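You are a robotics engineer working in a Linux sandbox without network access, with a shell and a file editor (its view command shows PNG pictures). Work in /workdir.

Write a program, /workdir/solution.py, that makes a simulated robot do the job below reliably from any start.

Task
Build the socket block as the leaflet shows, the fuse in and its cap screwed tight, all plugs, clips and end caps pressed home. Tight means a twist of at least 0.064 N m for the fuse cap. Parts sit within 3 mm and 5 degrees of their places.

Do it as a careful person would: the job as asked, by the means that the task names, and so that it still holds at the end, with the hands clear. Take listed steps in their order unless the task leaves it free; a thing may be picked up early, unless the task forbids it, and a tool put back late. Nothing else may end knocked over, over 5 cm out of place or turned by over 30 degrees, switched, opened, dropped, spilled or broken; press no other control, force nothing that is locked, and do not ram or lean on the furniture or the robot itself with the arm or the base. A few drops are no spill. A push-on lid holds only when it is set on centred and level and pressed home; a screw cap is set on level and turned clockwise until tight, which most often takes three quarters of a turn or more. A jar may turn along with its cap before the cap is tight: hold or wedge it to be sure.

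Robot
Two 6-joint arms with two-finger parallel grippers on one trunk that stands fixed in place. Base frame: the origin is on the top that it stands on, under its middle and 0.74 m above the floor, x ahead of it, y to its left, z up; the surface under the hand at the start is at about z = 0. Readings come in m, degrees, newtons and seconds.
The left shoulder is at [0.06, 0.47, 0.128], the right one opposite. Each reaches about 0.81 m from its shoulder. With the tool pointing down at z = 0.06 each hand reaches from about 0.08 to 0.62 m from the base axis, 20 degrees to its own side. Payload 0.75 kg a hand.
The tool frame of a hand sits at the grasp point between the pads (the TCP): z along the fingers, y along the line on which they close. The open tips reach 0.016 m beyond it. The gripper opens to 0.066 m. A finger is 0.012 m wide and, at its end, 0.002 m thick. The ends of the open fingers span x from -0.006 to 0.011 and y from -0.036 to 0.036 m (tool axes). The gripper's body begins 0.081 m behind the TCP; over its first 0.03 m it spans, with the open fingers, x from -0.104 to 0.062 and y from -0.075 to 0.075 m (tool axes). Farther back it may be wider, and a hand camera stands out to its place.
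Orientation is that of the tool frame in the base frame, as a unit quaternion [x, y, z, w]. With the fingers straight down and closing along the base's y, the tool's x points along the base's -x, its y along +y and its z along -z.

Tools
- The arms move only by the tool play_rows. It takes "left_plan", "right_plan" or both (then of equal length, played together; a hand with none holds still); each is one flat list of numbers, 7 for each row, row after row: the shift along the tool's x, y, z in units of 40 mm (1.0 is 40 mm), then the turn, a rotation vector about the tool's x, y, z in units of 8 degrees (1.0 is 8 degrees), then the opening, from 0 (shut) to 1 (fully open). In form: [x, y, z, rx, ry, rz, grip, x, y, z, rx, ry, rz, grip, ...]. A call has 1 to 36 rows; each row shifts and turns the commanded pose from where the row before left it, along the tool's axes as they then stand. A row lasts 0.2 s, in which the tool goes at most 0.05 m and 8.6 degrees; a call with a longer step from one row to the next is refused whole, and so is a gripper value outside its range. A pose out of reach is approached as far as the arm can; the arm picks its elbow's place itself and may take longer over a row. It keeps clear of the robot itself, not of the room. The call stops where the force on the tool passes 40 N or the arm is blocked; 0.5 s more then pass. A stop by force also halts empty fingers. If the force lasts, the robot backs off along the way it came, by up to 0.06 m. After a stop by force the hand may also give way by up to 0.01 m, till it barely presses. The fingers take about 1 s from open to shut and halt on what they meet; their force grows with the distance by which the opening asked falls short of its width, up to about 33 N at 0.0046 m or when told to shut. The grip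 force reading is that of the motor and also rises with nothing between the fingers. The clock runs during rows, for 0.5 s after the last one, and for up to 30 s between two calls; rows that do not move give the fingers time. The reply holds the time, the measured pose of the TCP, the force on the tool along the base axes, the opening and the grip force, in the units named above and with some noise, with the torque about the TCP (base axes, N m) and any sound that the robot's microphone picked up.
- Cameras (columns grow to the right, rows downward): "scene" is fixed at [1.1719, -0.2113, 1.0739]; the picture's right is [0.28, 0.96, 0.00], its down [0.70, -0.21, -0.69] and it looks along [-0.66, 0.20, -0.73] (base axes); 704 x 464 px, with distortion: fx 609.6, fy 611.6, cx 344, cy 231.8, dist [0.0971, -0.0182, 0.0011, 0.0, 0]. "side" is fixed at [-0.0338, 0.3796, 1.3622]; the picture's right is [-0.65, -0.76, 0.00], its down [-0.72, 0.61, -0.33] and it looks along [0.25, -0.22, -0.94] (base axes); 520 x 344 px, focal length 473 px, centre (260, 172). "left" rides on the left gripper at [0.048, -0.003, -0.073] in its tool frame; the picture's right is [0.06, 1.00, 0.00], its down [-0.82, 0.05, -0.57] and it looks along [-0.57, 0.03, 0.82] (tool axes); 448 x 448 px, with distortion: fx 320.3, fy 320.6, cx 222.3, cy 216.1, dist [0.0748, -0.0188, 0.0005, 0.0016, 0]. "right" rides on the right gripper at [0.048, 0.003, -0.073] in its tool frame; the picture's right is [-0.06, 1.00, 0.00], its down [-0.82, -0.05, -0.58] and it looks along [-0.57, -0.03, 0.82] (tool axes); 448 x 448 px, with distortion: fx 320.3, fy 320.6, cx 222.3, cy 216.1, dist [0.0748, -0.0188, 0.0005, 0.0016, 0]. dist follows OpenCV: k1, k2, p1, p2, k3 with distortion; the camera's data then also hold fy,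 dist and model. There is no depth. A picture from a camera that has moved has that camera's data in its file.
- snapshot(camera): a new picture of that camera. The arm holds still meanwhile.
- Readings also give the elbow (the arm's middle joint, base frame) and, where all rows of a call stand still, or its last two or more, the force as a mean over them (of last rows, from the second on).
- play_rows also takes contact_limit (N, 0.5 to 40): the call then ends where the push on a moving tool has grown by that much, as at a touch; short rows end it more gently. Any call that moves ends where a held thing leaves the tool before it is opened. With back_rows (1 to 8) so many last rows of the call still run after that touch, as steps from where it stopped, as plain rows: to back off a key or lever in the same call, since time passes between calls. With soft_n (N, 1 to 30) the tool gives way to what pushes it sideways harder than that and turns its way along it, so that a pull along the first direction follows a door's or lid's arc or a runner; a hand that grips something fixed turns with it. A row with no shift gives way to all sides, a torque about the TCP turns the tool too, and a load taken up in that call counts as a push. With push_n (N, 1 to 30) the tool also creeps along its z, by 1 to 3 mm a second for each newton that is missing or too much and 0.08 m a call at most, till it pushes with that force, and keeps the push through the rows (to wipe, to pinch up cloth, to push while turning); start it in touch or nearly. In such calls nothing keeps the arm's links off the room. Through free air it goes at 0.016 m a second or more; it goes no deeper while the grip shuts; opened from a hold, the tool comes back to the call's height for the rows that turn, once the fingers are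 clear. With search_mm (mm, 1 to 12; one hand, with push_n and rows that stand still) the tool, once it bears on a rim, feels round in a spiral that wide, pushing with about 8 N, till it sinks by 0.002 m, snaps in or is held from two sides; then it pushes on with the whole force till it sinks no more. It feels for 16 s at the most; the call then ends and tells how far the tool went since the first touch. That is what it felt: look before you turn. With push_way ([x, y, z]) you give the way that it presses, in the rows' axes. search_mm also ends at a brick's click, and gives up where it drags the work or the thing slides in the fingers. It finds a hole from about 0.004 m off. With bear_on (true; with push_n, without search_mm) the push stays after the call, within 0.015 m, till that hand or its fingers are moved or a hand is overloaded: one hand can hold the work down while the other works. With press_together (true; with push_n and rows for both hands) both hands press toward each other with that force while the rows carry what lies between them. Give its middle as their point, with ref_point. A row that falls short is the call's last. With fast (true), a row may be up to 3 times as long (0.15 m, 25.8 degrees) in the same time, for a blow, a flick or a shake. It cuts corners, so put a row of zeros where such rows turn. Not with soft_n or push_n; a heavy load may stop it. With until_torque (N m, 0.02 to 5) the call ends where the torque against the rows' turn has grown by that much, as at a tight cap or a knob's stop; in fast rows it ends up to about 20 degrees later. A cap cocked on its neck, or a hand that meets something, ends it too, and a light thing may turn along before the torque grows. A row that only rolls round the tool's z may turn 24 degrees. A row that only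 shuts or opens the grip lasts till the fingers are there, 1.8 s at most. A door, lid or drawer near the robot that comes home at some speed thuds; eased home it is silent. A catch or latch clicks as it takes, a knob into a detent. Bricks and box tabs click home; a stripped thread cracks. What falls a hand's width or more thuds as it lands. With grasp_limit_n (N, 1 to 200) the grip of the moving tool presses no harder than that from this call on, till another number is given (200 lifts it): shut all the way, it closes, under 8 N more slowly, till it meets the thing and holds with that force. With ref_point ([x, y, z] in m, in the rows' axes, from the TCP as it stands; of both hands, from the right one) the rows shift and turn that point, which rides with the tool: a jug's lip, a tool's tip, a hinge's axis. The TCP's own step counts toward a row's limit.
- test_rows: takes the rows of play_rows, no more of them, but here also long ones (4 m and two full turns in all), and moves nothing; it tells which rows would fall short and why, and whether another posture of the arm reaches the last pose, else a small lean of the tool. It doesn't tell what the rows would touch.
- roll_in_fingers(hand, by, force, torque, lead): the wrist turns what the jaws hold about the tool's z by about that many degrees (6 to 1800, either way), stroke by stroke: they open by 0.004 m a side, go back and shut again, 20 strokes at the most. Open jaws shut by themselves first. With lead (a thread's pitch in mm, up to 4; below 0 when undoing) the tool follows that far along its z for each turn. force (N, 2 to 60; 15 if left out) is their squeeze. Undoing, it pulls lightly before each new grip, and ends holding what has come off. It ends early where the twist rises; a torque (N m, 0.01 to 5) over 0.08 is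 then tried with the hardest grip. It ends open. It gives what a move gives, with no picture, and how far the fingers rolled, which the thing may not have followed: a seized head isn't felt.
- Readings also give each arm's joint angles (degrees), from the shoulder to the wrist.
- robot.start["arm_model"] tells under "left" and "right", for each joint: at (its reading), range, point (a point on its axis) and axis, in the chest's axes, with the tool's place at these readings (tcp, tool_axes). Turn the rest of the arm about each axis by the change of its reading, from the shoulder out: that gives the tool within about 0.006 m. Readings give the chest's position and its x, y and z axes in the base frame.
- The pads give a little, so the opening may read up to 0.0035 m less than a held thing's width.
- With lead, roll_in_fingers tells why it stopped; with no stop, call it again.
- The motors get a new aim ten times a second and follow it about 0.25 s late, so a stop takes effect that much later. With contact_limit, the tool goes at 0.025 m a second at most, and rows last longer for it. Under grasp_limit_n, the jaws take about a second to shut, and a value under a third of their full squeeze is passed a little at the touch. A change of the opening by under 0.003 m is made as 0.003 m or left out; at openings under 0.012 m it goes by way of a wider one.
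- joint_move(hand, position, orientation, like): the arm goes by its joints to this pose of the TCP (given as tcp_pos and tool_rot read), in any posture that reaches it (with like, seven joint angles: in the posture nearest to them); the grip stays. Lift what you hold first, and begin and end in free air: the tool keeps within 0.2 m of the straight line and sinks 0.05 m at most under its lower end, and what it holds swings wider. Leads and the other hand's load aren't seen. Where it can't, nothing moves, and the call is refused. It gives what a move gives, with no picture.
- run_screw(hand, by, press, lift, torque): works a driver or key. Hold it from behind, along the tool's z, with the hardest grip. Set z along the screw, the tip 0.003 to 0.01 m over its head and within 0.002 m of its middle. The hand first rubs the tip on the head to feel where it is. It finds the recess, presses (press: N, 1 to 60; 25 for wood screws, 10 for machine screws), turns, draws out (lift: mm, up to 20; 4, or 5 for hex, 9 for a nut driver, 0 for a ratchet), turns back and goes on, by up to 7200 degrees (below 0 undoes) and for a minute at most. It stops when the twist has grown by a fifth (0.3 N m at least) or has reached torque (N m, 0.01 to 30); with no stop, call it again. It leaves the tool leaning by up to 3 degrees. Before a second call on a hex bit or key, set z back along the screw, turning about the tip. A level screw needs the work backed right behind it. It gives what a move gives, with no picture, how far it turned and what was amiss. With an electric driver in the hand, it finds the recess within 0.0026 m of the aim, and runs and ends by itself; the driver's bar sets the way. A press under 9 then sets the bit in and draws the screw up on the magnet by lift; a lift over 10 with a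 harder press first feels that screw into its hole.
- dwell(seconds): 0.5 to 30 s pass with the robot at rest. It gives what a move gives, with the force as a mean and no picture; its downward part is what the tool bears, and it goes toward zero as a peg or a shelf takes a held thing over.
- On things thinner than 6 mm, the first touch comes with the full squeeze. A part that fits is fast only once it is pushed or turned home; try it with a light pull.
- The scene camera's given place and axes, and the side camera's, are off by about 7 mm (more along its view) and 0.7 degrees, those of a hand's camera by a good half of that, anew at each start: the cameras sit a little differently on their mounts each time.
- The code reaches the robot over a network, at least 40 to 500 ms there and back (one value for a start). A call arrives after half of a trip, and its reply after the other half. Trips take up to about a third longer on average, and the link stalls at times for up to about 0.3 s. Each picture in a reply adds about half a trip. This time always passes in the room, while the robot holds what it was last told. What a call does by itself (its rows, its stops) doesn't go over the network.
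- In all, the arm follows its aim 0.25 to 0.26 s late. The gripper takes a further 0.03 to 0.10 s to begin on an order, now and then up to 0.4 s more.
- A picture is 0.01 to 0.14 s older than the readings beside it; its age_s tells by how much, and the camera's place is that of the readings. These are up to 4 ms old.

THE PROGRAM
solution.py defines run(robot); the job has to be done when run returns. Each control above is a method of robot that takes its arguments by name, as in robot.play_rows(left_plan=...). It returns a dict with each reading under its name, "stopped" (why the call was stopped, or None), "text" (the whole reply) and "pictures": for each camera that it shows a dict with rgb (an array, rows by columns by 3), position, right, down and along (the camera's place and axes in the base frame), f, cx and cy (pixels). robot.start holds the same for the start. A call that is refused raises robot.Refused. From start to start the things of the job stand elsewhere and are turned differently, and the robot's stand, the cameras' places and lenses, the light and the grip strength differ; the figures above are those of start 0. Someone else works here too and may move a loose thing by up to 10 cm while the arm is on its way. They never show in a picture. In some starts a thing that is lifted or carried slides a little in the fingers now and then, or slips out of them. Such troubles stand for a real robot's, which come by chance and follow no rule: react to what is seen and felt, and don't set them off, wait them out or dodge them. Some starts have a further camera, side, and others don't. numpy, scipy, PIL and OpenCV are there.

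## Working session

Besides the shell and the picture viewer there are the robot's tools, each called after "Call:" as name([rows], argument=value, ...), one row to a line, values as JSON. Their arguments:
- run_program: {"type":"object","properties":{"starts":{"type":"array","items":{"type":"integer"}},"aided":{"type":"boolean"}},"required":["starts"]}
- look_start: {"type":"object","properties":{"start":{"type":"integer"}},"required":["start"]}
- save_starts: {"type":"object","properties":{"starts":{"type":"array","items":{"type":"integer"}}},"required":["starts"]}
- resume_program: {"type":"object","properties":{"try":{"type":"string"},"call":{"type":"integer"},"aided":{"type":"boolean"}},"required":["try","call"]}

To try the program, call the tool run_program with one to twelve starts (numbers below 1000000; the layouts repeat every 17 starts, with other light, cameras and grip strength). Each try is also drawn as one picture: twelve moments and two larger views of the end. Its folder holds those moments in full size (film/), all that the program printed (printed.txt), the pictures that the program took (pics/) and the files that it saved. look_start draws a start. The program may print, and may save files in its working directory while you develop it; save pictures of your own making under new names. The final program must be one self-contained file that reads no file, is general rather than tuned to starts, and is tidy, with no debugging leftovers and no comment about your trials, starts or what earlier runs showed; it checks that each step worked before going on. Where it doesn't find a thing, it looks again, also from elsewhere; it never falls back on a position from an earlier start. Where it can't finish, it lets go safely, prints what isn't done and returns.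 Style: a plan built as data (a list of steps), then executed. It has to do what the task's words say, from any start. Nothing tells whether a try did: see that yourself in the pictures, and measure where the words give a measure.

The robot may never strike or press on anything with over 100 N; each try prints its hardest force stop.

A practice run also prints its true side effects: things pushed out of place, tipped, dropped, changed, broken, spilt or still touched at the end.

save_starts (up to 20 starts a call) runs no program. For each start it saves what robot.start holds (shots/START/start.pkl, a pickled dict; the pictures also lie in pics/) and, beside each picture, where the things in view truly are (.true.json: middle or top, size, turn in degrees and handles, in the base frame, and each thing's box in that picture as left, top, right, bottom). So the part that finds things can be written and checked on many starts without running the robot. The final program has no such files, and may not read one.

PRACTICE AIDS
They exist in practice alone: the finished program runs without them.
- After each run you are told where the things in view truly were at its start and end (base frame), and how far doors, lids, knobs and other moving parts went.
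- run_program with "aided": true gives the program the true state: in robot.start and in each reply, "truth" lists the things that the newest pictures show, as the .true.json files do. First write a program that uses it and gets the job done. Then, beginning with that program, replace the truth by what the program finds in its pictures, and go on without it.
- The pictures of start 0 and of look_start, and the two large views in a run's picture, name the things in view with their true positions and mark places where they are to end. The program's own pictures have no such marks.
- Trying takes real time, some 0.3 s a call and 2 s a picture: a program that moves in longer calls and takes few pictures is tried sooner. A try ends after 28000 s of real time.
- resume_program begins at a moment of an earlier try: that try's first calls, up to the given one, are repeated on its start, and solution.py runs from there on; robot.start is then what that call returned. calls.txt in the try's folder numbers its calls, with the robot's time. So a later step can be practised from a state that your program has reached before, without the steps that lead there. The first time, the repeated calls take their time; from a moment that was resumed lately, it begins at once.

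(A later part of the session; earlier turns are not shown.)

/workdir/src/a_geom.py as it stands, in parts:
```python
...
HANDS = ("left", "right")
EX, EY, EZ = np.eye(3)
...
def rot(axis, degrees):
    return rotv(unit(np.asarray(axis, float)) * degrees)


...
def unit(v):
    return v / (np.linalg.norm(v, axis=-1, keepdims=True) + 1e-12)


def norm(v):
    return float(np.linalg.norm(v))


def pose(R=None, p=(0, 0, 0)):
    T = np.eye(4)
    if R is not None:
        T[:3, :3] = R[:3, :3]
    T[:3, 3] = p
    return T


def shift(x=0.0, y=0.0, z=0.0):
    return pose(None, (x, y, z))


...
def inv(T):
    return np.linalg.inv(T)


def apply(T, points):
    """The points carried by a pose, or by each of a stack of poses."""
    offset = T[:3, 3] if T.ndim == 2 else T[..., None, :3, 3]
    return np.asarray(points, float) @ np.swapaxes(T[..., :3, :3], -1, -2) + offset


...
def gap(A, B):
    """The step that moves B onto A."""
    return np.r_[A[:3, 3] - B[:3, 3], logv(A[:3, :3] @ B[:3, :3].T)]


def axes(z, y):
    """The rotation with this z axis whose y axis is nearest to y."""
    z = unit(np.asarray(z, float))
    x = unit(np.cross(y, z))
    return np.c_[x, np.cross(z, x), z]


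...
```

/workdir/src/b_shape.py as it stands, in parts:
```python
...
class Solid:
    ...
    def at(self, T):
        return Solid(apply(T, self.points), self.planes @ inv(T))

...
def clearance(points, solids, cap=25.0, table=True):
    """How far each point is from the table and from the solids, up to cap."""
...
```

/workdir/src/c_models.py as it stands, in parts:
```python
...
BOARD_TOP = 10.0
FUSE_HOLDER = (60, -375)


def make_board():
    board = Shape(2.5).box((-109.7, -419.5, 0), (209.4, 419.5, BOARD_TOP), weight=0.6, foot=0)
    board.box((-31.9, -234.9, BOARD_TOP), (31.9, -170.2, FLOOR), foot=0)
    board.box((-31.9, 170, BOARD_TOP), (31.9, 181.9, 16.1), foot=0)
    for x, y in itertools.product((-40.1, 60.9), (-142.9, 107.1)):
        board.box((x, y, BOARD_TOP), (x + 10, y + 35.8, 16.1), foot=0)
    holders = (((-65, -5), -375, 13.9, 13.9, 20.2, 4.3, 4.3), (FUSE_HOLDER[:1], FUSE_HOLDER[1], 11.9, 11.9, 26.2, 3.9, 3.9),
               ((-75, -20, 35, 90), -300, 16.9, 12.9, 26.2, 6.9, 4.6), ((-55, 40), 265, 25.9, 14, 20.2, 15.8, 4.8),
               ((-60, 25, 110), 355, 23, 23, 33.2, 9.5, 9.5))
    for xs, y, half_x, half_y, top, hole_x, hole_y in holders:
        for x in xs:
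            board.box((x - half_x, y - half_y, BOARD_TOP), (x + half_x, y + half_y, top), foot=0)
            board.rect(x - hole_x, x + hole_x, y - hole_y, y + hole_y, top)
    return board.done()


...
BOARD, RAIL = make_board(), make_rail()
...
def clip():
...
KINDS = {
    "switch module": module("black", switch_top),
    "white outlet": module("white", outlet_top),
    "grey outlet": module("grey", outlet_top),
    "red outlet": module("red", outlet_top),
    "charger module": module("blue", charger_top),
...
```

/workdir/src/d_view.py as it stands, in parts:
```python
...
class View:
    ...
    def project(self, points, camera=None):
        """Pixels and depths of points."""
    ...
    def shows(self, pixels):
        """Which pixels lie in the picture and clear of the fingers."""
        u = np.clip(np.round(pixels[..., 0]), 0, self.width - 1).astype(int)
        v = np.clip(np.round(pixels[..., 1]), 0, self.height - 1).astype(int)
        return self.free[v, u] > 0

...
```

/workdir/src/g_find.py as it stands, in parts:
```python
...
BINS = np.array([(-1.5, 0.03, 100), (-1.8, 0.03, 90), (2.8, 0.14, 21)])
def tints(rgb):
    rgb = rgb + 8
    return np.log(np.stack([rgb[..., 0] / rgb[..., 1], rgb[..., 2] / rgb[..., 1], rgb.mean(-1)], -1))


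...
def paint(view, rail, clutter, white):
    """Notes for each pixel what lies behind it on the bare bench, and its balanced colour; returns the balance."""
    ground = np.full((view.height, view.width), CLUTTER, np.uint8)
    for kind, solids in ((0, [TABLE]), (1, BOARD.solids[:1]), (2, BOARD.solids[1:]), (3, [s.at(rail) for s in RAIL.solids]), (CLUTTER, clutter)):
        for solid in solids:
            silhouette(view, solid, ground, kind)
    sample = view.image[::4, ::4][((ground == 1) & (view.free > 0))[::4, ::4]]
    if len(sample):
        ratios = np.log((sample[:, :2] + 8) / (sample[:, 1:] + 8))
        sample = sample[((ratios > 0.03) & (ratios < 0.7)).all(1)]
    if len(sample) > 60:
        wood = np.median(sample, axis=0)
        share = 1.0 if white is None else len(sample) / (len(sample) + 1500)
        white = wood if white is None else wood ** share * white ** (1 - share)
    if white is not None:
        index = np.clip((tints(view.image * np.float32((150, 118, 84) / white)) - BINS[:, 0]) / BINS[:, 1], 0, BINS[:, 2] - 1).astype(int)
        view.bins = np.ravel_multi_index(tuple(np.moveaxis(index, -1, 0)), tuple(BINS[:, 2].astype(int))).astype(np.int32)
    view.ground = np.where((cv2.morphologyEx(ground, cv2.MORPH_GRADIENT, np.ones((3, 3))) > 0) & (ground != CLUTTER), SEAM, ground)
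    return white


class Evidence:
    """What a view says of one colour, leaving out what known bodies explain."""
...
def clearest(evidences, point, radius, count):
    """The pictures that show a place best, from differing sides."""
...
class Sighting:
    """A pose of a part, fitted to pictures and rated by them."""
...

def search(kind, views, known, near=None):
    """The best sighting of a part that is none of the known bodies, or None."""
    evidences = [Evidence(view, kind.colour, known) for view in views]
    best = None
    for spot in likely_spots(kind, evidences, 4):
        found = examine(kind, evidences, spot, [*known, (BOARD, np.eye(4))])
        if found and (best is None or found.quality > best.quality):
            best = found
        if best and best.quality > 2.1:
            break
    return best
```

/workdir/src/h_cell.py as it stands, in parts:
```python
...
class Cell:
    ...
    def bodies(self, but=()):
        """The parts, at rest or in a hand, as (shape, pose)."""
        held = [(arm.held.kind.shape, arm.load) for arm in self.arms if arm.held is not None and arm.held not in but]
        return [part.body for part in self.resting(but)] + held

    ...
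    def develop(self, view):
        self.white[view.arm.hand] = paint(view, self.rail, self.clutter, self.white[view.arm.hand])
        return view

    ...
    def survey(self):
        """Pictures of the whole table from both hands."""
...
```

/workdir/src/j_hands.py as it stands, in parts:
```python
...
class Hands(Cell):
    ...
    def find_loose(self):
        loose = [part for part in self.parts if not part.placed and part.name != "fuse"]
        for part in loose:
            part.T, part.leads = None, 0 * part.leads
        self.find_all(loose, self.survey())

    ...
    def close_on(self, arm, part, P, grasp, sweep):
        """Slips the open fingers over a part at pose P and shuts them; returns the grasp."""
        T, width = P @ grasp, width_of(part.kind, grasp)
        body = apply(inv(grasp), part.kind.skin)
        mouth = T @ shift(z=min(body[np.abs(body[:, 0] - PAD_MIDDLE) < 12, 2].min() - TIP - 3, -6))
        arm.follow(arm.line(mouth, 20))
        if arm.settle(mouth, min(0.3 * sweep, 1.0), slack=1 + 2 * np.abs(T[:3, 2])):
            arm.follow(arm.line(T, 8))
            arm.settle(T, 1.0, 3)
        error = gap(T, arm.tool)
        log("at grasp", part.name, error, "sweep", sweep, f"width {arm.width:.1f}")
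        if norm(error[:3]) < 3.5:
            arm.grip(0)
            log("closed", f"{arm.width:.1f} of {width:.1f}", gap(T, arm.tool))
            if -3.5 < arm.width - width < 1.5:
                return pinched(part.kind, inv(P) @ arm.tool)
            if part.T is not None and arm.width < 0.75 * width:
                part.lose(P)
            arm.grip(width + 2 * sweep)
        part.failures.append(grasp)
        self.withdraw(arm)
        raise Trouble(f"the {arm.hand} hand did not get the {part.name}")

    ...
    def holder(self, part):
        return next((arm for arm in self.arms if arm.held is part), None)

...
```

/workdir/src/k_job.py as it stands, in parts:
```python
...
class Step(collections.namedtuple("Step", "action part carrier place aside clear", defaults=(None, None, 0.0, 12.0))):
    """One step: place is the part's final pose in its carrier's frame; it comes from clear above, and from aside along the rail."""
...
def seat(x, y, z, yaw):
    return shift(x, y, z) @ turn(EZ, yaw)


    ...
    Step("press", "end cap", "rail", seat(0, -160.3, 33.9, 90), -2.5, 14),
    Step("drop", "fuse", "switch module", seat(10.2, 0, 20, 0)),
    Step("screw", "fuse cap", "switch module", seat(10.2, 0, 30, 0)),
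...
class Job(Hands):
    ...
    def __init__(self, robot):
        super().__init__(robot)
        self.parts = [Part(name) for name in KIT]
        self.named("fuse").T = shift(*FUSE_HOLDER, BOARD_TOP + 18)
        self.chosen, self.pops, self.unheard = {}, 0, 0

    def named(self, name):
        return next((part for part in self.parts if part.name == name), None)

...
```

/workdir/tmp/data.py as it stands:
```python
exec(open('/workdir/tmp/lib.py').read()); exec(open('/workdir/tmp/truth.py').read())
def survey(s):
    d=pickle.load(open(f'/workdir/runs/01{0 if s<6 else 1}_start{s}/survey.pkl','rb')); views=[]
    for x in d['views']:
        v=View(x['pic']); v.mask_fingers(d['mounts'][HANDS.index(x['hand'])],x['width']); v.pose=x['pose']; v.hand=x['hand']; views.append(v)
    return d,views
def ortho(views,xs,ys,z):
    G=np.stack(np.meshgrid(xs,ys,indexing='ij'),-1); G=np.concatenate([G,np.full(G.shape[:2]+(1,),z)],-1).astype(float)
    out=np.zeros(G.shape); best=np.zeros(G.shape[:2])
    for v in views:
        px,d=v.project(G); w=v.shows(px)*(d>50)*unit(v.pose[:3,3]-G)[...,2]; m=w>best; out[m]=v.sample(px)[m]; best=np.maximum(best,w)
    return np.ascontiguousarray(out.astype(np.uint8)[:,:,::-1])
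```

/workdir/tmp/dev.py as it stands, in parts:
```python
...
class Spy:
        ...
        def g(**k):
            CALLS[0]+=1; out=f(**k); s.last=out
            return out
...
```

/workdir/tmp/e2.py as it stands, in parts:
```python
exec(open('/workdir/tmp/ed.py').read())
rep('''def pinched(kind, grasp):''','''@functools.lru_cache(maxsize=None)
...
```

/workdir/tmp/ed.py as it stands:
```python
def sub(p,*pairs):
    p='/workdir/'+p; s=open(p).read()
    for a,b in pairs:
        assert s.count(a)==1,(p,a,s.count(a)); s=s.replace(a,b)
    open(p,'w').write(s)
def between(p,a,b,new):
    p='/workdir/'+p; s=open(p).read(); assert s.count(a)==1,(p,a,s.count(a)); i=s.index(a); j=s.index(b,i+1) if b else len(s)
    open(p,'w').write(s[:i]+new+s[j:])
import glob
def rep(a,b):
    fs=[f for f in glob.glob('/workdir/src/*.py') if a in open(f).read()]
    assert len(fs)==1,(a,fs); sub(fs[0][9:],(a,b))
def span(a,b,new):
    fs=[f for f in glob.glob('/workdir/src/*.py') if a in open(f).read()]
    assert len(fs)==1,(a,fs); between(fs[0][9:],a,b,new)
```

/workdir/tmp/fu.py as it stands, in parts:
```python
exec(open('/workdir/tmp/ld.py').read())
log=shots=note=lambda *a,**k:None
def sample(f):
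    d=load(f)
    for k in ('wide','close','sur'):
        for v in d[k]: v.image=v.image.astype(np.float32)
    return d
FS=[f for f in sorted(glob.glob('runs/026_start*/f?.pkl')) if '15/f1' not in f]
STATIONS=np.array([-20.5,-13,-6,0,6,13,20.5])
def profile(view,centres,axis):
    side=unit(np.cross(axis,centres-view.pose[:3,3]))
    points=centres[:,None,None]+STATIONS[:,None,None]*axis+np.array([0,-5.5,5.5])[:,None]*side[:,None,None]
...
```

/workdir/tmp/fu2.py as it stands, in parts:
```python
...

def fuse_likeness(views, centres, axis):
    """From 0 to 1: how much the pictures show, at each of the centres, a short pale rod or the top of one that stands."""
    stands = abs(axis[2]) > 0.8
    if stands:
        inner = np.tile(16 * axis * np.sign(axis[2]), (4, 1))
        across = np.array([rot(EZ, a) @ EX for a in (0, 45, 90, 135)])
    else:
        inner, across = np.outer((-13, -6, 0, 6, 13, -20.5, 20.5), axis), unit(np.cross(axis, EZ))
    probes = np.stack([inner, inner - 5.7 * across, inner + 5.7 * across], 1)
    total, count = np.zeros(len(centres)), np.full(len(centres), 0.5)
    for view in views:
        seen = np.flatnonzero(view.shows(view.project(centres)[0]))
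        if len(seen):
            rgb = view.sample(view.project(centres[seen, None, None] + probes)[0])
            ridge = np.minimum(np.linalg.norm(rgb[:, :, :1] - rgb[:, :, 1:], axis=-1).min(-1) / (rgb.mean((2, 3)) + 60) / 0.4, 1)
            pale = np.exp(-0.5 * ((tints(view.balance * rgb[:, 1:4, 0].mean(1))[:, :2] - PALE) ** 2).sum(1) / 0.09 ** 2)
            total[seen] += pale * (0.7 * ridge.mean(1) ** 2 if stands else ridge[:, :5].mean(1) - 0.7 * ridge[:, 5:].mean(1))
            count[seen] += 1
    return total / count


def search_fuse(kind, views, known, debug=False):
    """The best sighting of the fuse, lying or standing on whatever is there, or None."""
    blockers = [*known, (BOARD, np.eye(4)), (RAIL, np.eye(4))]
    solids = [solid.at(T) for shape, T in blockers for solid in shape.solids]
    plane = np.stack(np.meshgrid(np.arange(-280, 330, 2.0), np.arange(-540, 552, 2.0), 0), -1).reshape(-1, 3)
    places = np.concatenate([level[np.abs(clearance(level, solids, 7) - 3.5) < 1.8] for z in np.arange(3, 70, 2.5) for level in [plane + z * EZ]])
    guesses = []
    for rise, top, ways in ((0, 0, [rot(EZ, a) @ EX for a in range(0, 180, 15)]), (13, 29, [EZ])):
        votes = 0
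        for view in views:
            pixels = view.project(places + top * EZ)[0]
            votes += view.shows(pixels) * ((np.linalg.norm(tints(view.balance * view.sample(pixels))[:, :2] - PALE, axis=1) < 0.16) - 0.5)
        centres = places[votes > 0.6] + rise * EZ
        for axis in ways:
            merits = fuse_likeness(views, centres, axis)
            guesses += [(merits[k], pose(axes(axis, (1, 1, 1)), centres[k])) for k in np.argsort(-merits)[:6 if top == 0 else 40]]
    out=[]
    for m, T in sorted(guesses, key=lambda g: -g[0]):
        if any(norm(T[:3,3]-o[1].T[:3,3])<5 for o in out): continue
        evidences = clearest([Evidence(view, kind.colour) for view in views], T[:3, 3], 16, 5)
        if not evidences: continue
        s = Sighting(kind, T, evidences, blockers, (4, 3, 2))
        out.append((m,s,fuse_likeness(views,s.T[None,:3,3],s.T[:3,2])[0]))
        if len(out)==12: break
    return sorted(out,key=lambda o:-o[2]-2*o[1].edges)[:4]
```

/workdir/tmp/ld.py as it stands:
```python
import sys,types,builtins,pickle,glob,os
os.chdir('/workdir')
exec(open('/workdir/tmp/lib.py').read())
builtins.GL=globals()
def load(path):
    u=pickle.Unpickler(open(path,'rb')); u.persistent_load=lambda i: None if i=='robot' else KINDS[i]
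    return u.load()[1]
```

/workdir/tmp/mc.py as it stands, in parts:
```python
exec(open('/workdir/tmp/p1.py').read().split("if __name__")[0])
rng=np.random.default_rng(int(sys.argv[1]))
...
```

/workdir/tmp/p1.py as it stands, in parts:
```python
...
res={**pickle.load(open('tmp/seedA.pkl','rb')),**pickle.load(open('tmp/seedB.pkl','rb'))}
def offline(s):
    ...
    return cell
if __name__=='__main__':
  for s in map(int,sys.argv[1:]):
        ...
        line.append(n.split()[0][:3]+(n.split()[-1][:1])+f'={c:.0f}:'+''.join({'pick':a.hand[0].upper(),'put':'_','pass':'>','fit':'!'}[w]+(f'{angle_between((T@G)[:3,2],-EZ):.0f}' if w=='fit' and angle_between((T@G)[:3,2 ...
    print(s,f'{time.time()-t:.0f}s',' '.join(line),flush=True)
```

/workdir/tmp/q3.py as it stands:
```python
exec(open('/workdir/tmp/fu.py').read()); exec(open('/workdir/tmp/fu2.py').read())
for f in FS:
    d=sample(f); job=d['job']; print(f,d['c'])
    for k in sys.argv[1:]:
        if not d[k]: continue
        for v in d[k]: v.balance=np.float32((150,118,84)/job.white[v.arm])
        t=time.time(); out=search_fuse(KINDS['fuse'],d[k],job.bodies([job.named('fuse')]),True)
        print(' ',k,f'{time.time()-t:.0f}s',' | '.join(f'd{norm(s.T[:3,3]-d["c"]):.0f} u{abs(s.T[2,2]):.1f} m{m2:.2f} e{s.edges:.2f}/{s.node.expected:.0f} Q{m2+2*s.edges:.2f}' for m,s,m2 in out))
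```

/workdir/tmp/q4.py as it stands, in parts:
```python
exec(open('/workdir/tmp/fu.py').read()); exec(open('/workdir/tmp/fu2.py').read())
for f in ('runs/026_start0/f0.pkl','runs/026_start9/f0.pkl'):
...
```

```bash
cd /workdir; python3 - <<'EOF'
s=open('/workdir/tmp/fu2.py').read()
s=s.replace("s = Sighting(kind, T, evidences, blockers, (4, 3, 2))\n","s = Sighting(kind, T, evidences, (), (4, 3, 2))\n        if clearance(apply(s.T, np.outer(np.linspace(-13, 13, 7), EZ)), solids).min() < 1: continue\n")
s=s.replace("for m, T in sorted(guesses, key=lambda g: -g[0]):","for m, T in sorted(guesses, key=lambda g: -g[0]):\n        if clearance(apply(T, np.outer(np.linspace(-13, 13, 7), EZ)), solids).min() < 0: continue")
open('/workdir/tmp/fu2.py','w').write(s)
EOF
export OMP_NUM_THREADS=1; timeout 550 python3 tmp/q3.py wide close sur | cut -c1-120
```

```text
runs/026_start0/f0.pkl [ -67.75 -253.46   26.  ]
  wide 3s d24 u1.0 m0.45 e0.79/33 Q2.02 | d132 u0.0 m0.13 e0.73/55 Q1.60 | d192 u0.1 m0.27 e0.64/32 Q1.55 | d185 u0.1 m0
  close 1s d24 u1.0 m0.39 e0.73/71 Q1.84 | d114 u0.0 m0.36 e0.61/42 Q1.58 | d106 u0.0 m0.28 e0.54/41 Q1.36 | d101 u0.1 m
  sur 24s d234 u0.0 m0.68 e0.76/86 Q2.20 | d24 u1.0 m0.44 e0.84/53 Q2.12 | d111 u0.0 m0.47 e0.65/75 Q1.77 | d423 u0.1 m0
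runs/026_start12/f0.pkl [ -10.58 -118.57   21.  ]
  wide 2s d37 u0.0 m0.31 e0.77/52 Q1.85 | d37 u0.0 m0.31 e0.76/52 Q1.83 | d25 u0.0 m0.19 e0.80/54 Q1.80 | d28 u0.1 m0.22
  close 2s d20 u0.0 m0.29 e0.57/115 Q1.43 | d36 u0.0 m0.39 e0.48/117 Q1.36 | d48 u0.1 m0.44 e0.35/119 Q1.13 | d115 u0.0 
  sur 24s d49 u0.0 m0.43 e0.70/73 Q1.82 | d130 u0.1 m0.33 e0.71/88 Q1.75 | d432 u0.0 m0.35 e0.53/82 Q1.40 | d287 u0.1 m0
runs/026_start12/f1.pkl [ -25.74 -155.5    21.  ]
  wide 1s d18 u0.0 m0.39 e0.74/53 Q1.87 | d74 u0.0 m0.36 e0.65/53 Q1.67 | d83 u0.0 m0.32 e0.61/44 Q1.53 | d11 u0.1 m0.51
  close 1s d19 u0.0 m0.56 e0.60/116 Q1.75 | d27 u0.0 m0.47 e0.38/116 Q1.24 | d23 u0.0 m0.54 e0.32/116 Q1.18 | d15 u0.1 m
runs/026_start15/f0.pkl [ 18.15 -84.25  21.  ]
  wide 2s d20 u0.1 m0.47 e0.85/53 Q2.16 | d84 u0.0 m0.48 e0.64/55 Q1.76 | d125 u0.1 m0.39 e0.45/58 Q1.29 | d128 u0.0 m0.
  close 2s d83 u0.0 m0.38 e0.59/43 Q1.57 | d25 u0.0 m0.36 e0.56/117 Q1.48 | d19 u0.1 m0.46 e0.45/113 Q1.36 | d16 u0.1 m0
  sur 23s d20 u0.0 m0.51 e0.84/79 Q2.20 | d82 u0.0 m0.52 e0.54/80 Q1.59 | d166 u0.0 m0.37 e0.56/43 Q1.50 | d319 u0.0 m0.
runs/026_start3/f0.pkl [ -16.57 -271.85   13.  ]
  wide 1s d3 u0.1 m0.75 e0.71/51 Q2.17 | d114 u0.0 m0.26 e0.47/44 Q1.20 | d179 u1.0 m0.20 e0.46/27 Q1.13 | d212 u0.0 m0.
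  close 1s d3 u0.0 m0.74 e0.65/115 Q2.04 | d108 u0.0 m0.48 e0.42/49 Q1.31 | d106 u0.0 m0.22 e0.52/54 Q1.27 | d112 u0.0 m
  sur 26s d4 u0.1 m0.67 e0.72/78 Q2.11 | d106 u0.1 m0.43 e0.56/75 Q1.54 | d437 u0.0 m0.42 e0.55/77 Q1.52 | d106 u0.1 m0.
runs/026_start3/f1.pkl [ 124.43 -229.85   53.  ]
  wide 2s d3 u0.0 m0.68 e0.76/56 Q2.21 | d6 u0.0 m0.70 e0.54/56 Q1.77 | d135 u0.0 m0.35 e0.67/33 Q1.69 | d5 u0.0 m0.34 e
  close 1s d5 u0.1 m0.60 e0.67/115 Q1.93 | d3 u0.1 m0.63 e0.59/115 Q1.81 | d121 u0.1 m0.45 e0.61/38 Q1.67 | d20 u1.0 m0.
runs/026_start3/f2.pkl [  53.43 -185.85   13.  ]
  wide 1s d3 u0.0 m0.76 e0.71/51 Q2.17 | d61 u0.0 m0.38 e0.65/52 Q1.69 | d56 u0.0 m0.52 e0.46/53 Q1.44 | d85 u0.0 m0.40 
  close 1s d4 u0.1 m0.78 e0.64/113 Q2.05 | d55 u0.0 m0.43 e0.56/120 Q1.55 | d51 u0.1 m0.41 e0.39/119 Q1.19 | d62 u0.0 m0
runs/026_start3/f3.pkl [-10.57 -70.85  21.  ]
  wide 2s d4 u0.0 m0.31 e0.77/52 Q1.84 | d7 u0.0 m0.32 e0.70/52 Q1.72 | d300 u0.0 m0.27 e0.69/15 Q1.64 | d285 u0.0 m0.41
  close 2s d36 u0.0 m0.25 e0.64/127 Q1.53 | d3 u0.0 m0.37 e0.51/117 Q1.39 | d8 u0.1 m0.32 e0.45/116 Q1.22 | d95 u0.0 m0.
runs/026_start5/f0.pkl [  77.11 -126.18   17.  ]
  wide 2s d87 u0.0 m0.54 e0.66/53 Q1.87 | d10 u0.0 m0.52 e0.63/52 Q1.77 | d200 u0.0 m0.45 e0.66/26 Q1.76 | d198 u0.0 m0.
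  close 2s d10 u0.0 m0.59 e0.62/112 Q1.83 | d108 u0.0 m0.34 e0.70/42 Q1.74 | d96 u0.0 m0.30 e0.58/76 Q1.45 | d7 u0.0 m0.
  sur 26s d6 u0.0 m0.39 e0.77/70 Q1.92 | d149 u0.0 m0.48 e0.58/44 Q1.63 | d136 u0.0 m0.25 e0.61/65 Q1.47 | d302 u0.1 m0.
runs/026_start5/f1.pkl [  42.24 -316.39   13.  ]
  wide 1s d8 u0.1 m0.68 e0.70/53 Q2.07 | d160 u0.1 m0.00 e0.90/29 Q1.81 | d193 u0.1 m0.19 e0.74/25 Q1.67 | d5 u0.0 m0.51
  close 1s d7 u0.1 m0.60 e0.56/116 Q1.73 | d6 u0.1 m0.44 e0.48/114 Q1.39 | d7 u0.0 m0.42 e0.44/116 Q1.30 | d11 u0.0 m0.4
runs/026_start9/f0.pkl [ -15.55 -236.94   34.  ]
  wide 1s d22 u1.0 m0.33 e0.85/34 Q2.03 | d181 u0.0 m0.45 e0.57/32 Q1.59 | d177 u0.0 m0.34 e0.58/35 Q1.51 | d118 u0.1 m0
  close 1s d23 u1.0 m0.35 e0.66/70 Q1.67 | d111 u0.0 m0.33 e0.59/62 Q1.51 | d87 u0.0 m0.39 e0.46/60 Q1.31 | d70 u0.0 m0.
  sur 23s d698 u0.0 m0.35 e0.52/86 Q1.39 | d401 u0.0 m0.54 e0.42/75 Q1.38 | d76 u0.0 m0.46 e0.42/76 Q1.31 | d396 u0.0 m0
```

```bash
cd /workdir; cat runs/02[45]_*/log.txt | grep "\] closed" | awk '{d=$3-$5; k=$5; n[k]++; if(!(k in mx)||d>mx[k])mx[k]=d; if(d>-3.5){if(!(k in mn)||d<mn[k])mn[k]=d}; s[k]=s[k]" "sprintf("%.1f",d)} END{for(k in n) print k,n[k],mn[k],mx[k], (n[k]<25? s[k]:"")}' | sort -n | cut -c1-170
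```

```text
6.0 20 -1.7 -0.5  -0.8 -0.6 -1.7 -0.7 -0.8 -0.5 -0.7 -0.7 -0.8 -0.7 -0.6 -0.6 -0.8 -0.8 -0.8 -1.0 -1.0 -1.0 -1.0 -1.0
8.8 8 -1.1 -0.7  -1.0 -0.7 -1.1 -1.0 -1.0 -0.7 -1.0 -0.8
15.0 9 -0.2 0  -0.2 -0.2 -0.2 -0.1 -0.2 0.0 -0.2 -0.2 -0.2
17.6 5 -0.8 -0.6  -0.7 -0.6 -0.8 -0.8 -0.7
18.0 31 -1.2 1.4 
20.9 23 -2.4 -0.9  -1.2 -1.1 -2.4 -1.2 -1.2 -1.2 -0.9 -1.2 -1.1 -1.4 -1.5 -1.3 -1.5 -1.5 -1.2 -1.5 -1.5 -1.3 -1.3 -1.1 -1.5 -1.3 -1.5
21.0 13 -0.3 -0.1  -0.2 -0.2 -0.1 -0.1 -0.2 -0.1 -0.3 -0.3 -0.1 -0.1 -0.2 -0.2 -0.1
22.0 26 -1 -0.8 
23.2 9 -0.4 -0.1  -0.3 -0.1 -0.3 -0.3 -0.4 -0.4 -0.3 -0.2 -0.2
25.4 9 -0.6 -0.5  -0.6 -0.6 -0.5 -0.6 -0.6 -0.6 -0.5 -0.6 -0.6
26.9 3 -1.1 -0.9  -0.9 -1.1 -1.1
29.6 10 -0.8 -0.4  -0.7 -0.8 -0.6 -0.8 -0.7 -0.7 -0.6 -0.8 -0.8 -0.4
31.8 18 -1 -0.8  -0.8 -0.8 -0.9 -0.9 -0.8 -0.8 -0.8 -0.8 -0.8 -0.8 -0.9 -0.8 -0.8 -1.0 -1.0 -1.0 -0.8 -0.8
32.2 9 -1.4 -1.2  -1.2 -1.3 -1.2 -1.2 -1.2 -1.3 -1.4 -1.2 -1.2
35.8 20 -1 -0.4  -0.9 -0.9 -0.9 -0.9 -0.7 -0.7 -0.9 -0.9 -0.4 -0.8 -1.0 -1.0 -1.0 -1.0 -1.0 -1.0 -0.9 -0.9 -0.9 -0.9
38.7 12 -1 -0.7  -0.8 -0.9 -0.7 -0.9 -0.9 -1.0 -1.0 -1.0 -1.0 -0.9 -0.9 -0.9
39.6 8 -0.5 -0.4  -0.5 -0.5 -0.5 -0.5 -0.5 -0.4 -0.4 -0.5
41.6 125 -0.7 0 
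42.2 31 -1.3 -1 
48.5 6 1.2 1.5  1.3 1.4 1.4 1.3 1.5 1.2
49.4 19 -0.7 -0.1  -0.6 -0.4 -0.6 -0.6 -0.3 -0.5 -0.5 -0.4 -0.4 -0.6 -0.6 -0.4 -0.1 -0.7 -0.7 -0.7 -0.6 -0.6 -0.4
57.6 29 -0.8 -0.5 
```

```bash
cd /workdir; cat > tmp/e3.py <<'EOF'
exec(open('/workdir/tmp/ed.py').read())
rep('if -3.5 < arm.width - width < 1.5:','if -3.5 < arm.width - width < min(0.1 * width, 2.5):')
rep('''        index = np.clip((tints(view.image * np.float32((150, 118, 84) / white)) - BINS''','''        view.balance = np.float32((150, 118, 84) / white)
        index = np.clip((tints(view.image * view.balance) - BINS''')
rep('''def search(kind, views, known, near=None):
    """The best sighting of a part that is none of the known bodies, or None."""
''','''def fuse_likeness(views, centres, axis):
    """From 0 to 1: how much the pictures show, at each of the centres, a short pale rod or the top of one that stands."""
    stands = abs(axis[2]) > 0.8
    if stands:
        inner, across = np.tile(16 * axis * np.sign(axis[2]), (4, 1)), np.array([rot(EZ, a) @ EX for a in (0, 45, 90, 135)])
    else:
        inner, across = np.outer((-13, -6, 0, 6, 13, -20.5, 20.5), axis), unit(np.cross(axis, EZ))
    probes = np.stack([inner, inner - 5.7 * across, inner + 5.7 * across], 1)
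    total, count = np.zeros(len(centres)), np.full(len(centres), 0.5)
    for view in views:
        seen = np.flatnonzero(view.shows(view.project(centres)[0]))
        if len(seen):
            rgb = view.sample(view.project(centres[seen, None, None] + probes)[0])
            ridge = np.minimum(2.5 * np.linalg.norm(rgb[:, :, :1] - rgb[:, :, 1:], axis=-1).min(-1) / (rgb.mean((2, 3)) + 60), 1)
            form = 0.7 * ridge.mean(1) ** 2 if stands else ridge[:, :5].mean(1) - 0.7 * ridge[:, 5:].mean(1)
            total[seen] += form * paleness(view, rgb[:, 1:4, 0].mean(1))
            count[seen] += 1
    return total / count


def paleness(view, rgb):
    return np.exp(-0.5 * ((tints(view.balance * rgb)[:, :2] - (0.02, -0.06)) ** 2).sum(1) / 0.09 ** 2)


def fuse_guesses(views, solids):
    """Poses in which the fuse may lie or stand on the solids or the table, the likeliest first."""
    plane = np.stack(np.meshgrid(np.arange(-280, 330, 2.0), np.arange(-540, 552, 2.0), 0), -1).reshape(-1, 3)
    places = np.concatenate([level[np.abs(clearance(level, solids, 7) - 3.5) < 1.8] for level in (plane + z * EZ for z in np.arange(3, 70, 2.5))])
    guesses = []
    for rise, top, count, ways in ((0, 0, 8, [rot(EZ, a) @ EX for a in range(0, 180, 15)]), (13, 29, 40, [EZ])):
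        pixels = (view.project(places + top * EZ)[0] for view in views)
        votes = sum(view.shows(p) * np.sign(paleness(view, view.sample(p)) - 0.2) for view, p in zip(views, pixels))
        centres = places[votes > 1] + rise * EZ
        for axis in ways:
            merits = fuse_likeness(views, centres, axis)
            guesses += [(merits[k], pose(axes(axis, (1, 1, 1)), centres[k])) for k in np.argsort(-merits)[:count]]
    return [T for _, T in sorted(guesses, key=lambda guess: -guess[0])]


def search_fuse(kind, views, known):
    """The best sighting of the fuse, which is too thin to be found by its colour, or None."""
    blockers = [*known, (BOARD, np.eye(4)), (RAIL, np.eye(4))]
    solids, evidences = [solid.at(T) for shape, T in blockers for solid in shape.solids], [Evidence(view, kind.colour) for view in views]
    core, found = np.outer(np.linspace(-13, 13, 7), EZ), []

    def sighted(T, blockers, spans):
        chosen = clearest(evidences, T[:3, 3], 16, 5)
        if len(chosen) > 1:
            sighting = Sighting(kind, T, chosen, blockers, spans)
            sighting.quality = 2 * sighting.edges + fuse_likeness(views, sighting.T[None, :3, 3], sighting.T[:3, 2])[0] - 0.5
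            yield sighting

    for T in fuse_guesses(views, solids):
        if len(found) < 14 and clearance(apply(T, core), solids).min() > 0 and all(norm(gap(T, s.T)[:3]) > 4 for s in found):
            found += [s for s in sighted(T, (), (4, 3, 2)) if clearance(apply(s.T, core), solids).min() > 1]
    for T in [FUSE_STORED] + [T @ FUSE_SEATED for shape, T in known if shape is KINDS["switch module"].shape]:
        found += [s for s in sighted(T, blockers, (3, 2)) if norm(gap(T, s.T)[:2]) < 2]
    return max(found, key=lambda s: s.quality, default=None)


def search(kind, views, known):
    """The best sighting of a part that is none of the known bodies, or None."""
    if kind is KINDS["fuse"]:
        return search_fuse(kind, views, known)
''')
rep('FUSE_HOLDER = (60, -375)\n','FUSE_STORED, FUSE_SEATED = shift(60, -375, 28), shift(10.2, 0, 20)\n')
rep('(FUSE_HOLDER[:1], FUSE_HOLDER[1], 11.9','((60,), -375, 11.9')
rep('shift(*FUSE_HOLDER, BOARD_TOP + 18)','FUSE_STORED')
rep('Step("drop", "fuse", "switch module", seat(10.2, 0, 20, 0))','Step("drop", "fuse", "switch module", FUSE_SEATED)')
EOF
python3 tmp/e3.py; cat > tmp/q3.py <<'EOF'
exec(open('/workdir/tmp/fu.py').read())
for f in FS:
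    d=sample(f); job=d['job']; print(f[9:],end=' ')
    for k in sys.argv[1:]:
        if not d[k]: continue
        for v in d[k]: v.balance=np.float32((150,118,84)/job.white[v.arm])
        t=time.time(); s=search(KINDS['fuse'],d[k],job.bodies([job.named('fuse')]))
        print(' |',k,f'{time.time()-t:.0f}s',f'd{norm(s.T[:3,3]-d["c"]):.0f} u{abs(s.T[2,2]):.1f} e{s.edges:.2f} Q{s.quality:.2f}',end='')
    print()
exec(open('/workdir/tmp/p1.py').read().split("if __name__")[0])
for s in range(0,17,2):
    cell=offline(s); d,views=survey(s)
    for v in views: v.arm=cell.arms[HANDS.index(v.hand)]; cell.develop(v)
    t=time.time(); f=search(KINDS['fuse'],views,cell.bodies([cell.named('fuse')])); print(s,f.T[:3,3],f'{f.edges:.2f} {f.quality:.2f} {time.time()-t:.0f}s')
EOF
export OMP_NUM_THREADS=1; timeout 570 python3 tmp/q3.py wide close
```

```text
start0/f0.pkl  | wide 3s d24 u1.0 e0.79 Q1.52 | close 1s d24 u1.0 e0.73 Q1.34
start12/f0.pkl  | wide 2s d37 u0.0 e0.77 Q1.35 | close 2s d20 u0.0 e0.57 Q0.93
start12/f1.pkl  | wide 2s d18 u0.0 e0.74 Q1.37 | close 1s d19 u0.0 e0.60 Q1.25
start15/f0.pkl  | wide 2s d20 u0.1 e0.85 Q1.66 | close 2s d83 u0.0 e0.59 Q1.07
start3/f0.pkl  | wide 1s d3 u0.1 e0.71 Q1.67 | close 1s d3 u0.0 e0.65 Q1.54
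start3/f1.pkl  | wide 2s d3 u0.0 e0.76 Q1.71 | close 1s d3 u0.1 e0.72 Q1.63
start3/f2.pkl  | wide 1s d3 u0.0 e0.71 Q1.67 | close 1s d4 u0.1 e0.64 Q1.55
start3/f3.pkl  | wide 2s d4 u0.0 e0.77 Q1.34 | close 2s d36 u0.0 e0.64 Q1.03
start5/f0.pkl  | wide 2s d10 u0.1 e0.69 Q1.46 | close 2s d10 u0.0 e0.62 Q1.33
start5/f1.pkl  | wide 1s d8 u0.1 e0.69 Q1.58 | close 1s d7 u0.1 e0.56 Q1.23
start9/f0.pkl  | wide 1s d22 u1.0 e0.85 Q1.53 | close 1s d22 u1.0 e0.82 Q1.51
0 [ 130.2  -127.56   51.86] 0.74 1.47 26s
2 [ 144.25 -124.26   51.88] 0.78 1.61 26s
4 [  60.21 -374.46   28.37] 0.75 1.41 26s
6 [  59.59 -374.19   28.41] 0.78 1.42 24s
8 [  59.7  -374.44   28.43] 0.82 1.46 26s
10 [  60.22 -374.42   28.02] 0.76 1.40 23s
12 [  59.96 -374.16   28.24] 0.80 1.46 23s
14 [  59.95 -374.89   27.91] 0.79 1.41 23s
16 [  59.98 -374.29   28.02] 0.79 1.35 21s
```

```bash
cd /workdir; cat > tmp/q4.py <<'EOF'
exec(open('/workdir/tmp/p1.py').read().split("if __name__")[0])
for s,c in ((0,(130.2,-127.56,51.86)),(2,(144.25,-124.26,51.88))):
    for n,T,_,_ in res[s]:
        if norm(T[:3,3]-c)<45: print(n,apply(inv(T),np.array(c)))
EOF
python3 tmp/q4.py
```

```text
grey outlet [  2.37 -17.33  21.9 ]
grey outlet [ -0.19 -17.15  21.93]
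```

```bash
cd /workdir; cat > tmp/e3.py <<'EOF'
exec(open('/workdir/tmp/ed.py').read())
span('''    core, found = np.outer(np.linspace(-13, 13, 7), EZ), []''','''    for T in [FUSE_STORED] +''','''    labels = [apply(T, np.array([0, y, 22])) for shape, T in known for y in (-17, 17)]
    found = []

    def possible(T, taken):
        core = apply(T, np.outer(np.linspace(-13, 13, 7), EZ))
        return clearance(core, solids).min() > 0.5 and all(norm(T[:3, 3] - place) > 6 for place in labels + taken)

    def sighted(T, blockers, spans):
        chosen = clearest(evidences, T[:3, 3], 16, 5)
        if len(chosen) > 1:
            sighting = Sighting(kind, T, chosen, blockers, spans)
            sighting.quality = 2 * sighting.edges + fuse_likeness(views, sighting.T[None, :3, 3], sighting.T[:3, 2])[0] - 0.5
            yield sighting

    for T in fuse_guesses(views, solids):
        if len(found) < 14 and possible(T, [s.T[:3, 3] for s in found if s.quality < 1.1]):
            found += [s for s in sighted(T, (), (4, 3, 2)) if possible(s.T, [])]
''')
rep('''        loose = [part for part in self.parts if not part.placed and part.name != "fuse"]
        for part in loose:
            part.T, part.leads = None, 0 * part.leads
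''','''        """Surveys the table for all that is not in its place yet; a fuse that nobody has touched is left in its holder."""
        loose = [part for part in self.parts if not part.placed and part.T is not FUSE_STORED]
        for part in loose:
            part.T, part.leads = None, 0 * part.leads
''')
EOF
python3 tmp/e3.py; export OMP_NUM_THREADS=1; sed -i 's/range(0,17,2)/(0,2,1,3)/' tmp/q3.py; timeout 570 python3 tmp/q3.py wide close
```

```text
start0/f0.pkl  | wide 3s d24 u1.0 e0.79 Q1.52 | close 1s d24 u1.0 e0.84 Q1.56
start12/f0.pkl  | wide 2s d37 u0.0 e0.77 Q1.35 | close 2s d20 u0.0 e0.57 Q0.93
start12/f1.pkl  | wide 1s d18 u0.0 e0.72 Q1.41 | close 1s d19 u0.0 e0.60 Q1.25
start15/f0.pkl  | wide 2s d20 u0.1 e0.85 Q1.66 | close 2s d83 u0.0 e0.59 Q1.07
start3/f0.pkl  | wide 1s d3 u0.1 e0.72 Q1.68 | close 1s d3 u0.0 e0.67 Q1.58
start3/f1.pkl  | wide 1s d3 u0.0 e0.76 Q1.71 | close 1s d5 u0.0 e0.67 Q1.18
start3/f2.pkl  | wide 1s d3 u0.1 e0.71 Q1.72 | close 1s d3 u0.1 e0.69 Q1.64
start3/f3.pkl  | wide 2s d4 u0.0 e0.77 Q1.35 | close 2s d36 u0.0 e0.64 Q1.03
start5/f0.pkl  | wide 2s d10 u0.1 e0.69 Q1.46 | close 1s d10 u0.0 e0.62 Q1.33
start5/f1.pkl  | wide 1s d7 u0.1 e0.74 Q1.67 | close 1s d7 u0.1 e0.62 Q1.35
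start9/f0.pkl  | wide 1s d23 u1.0 e0.88 Q1.57 | close 1s d22 u1.0 e0.83 Q1.52
0 [  60.14 -374.27   28.84] 0.78 1.41 23s
2 [  59.52 -373.67   28.95] 0.79 1.43 24s
1 [  60.19 -374.29   28.48] 0.80 1.48 26s
3 [  59.75 -374.18   28.94] 0.78 1.41 24s
```

```bash
cd /workdir && ls src tmp | head -100 && wc -l src/* && cat tmp/build.py && ls runs | tail -20
```

```text
src:
a_geom.py
b_shape.py
c_models.py
d_view.py
e_calib.py
f_arm.py
g_find.py
h_cell.py
i_grasp.py
j_hands.py
k_job.py

tmp:
a.png
all.txt
b.png
ba0.py
base.py
board.pkl
board.py
board2.pkl
build.py
c.png
c1.py
colours.txt
cover.py
data.py
dev.py
e1.py
e2.py
e3.py
e30.py
e31.py
e4.py
ed.py
err.pkl
err.py
err2.py
err3.py
err4.py
fingers.py
fu.py
fu2.py
keep.py
ld.py
lib.py
m.py
m0.png
m1.png
m2.png
m3.png
mc.py
mc1.txt
mc2.txt
mc_10_299.pkl
mc_11_309.pkl
mc_11_310.pkl
mc_12_361.pkl
mc_12_365.pkl
mc_15_409.pkl
mc_16_465.pkl
mc_16_474.pkl
mc_3_83.pkl
mc_3_89.pkl
mc_4_142.pkl
mc_4_152.pkl
mc_4_153.pkl
mc_7_201.pkl
mc_8_251.pkl
mc_8_252.pkl
mem.py
mont.py
mounts.pkl
ortho.py
p1.py
p1a.txt
p1b.txt
p2.py
p3.py
pA.txt
pB.txt
parts.pkl
parts.py
parts2.pkl
parts2.py
pix.pkl
play.py
pr.py
pu.py
q.py
q1.py
q2.py
q3.py
q4.py
rg.py
s.sh
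s2.py
s3.py
s4.py
   184 src/a_geom.py
   155 src/b_shape.py
   204 src/c_models.py
   233 src/d_view.py
   112 src/e_calib.py
   224 src/f_arm.py
   378 src/g_find.py
   235 src/h_cell.py
   257 src/i_grasp.py
   313 src/j_hands.py
   517 src/k_job.py
  2812 total
import sys,glob
s=''.join(open(f).read() for f in sorted(glob.glob('/workdir/src/*.py')))
for n in sys.argv[1:]: s+='\n\n'+open('/workdir/tmp/'+n).read()
open('/workdir/solution.py','w').write(s); compile(s,'solution.py','exec')
024_start6
024_start9
025_start17
025_start18
025_start19
025_start20
025_start21
025_start22
025_start23
025_start24
025_start25
025_start26
025_start27
025_start28
026_start0
026_start12
026_start15
026_start3
026_start5
026_start9
```

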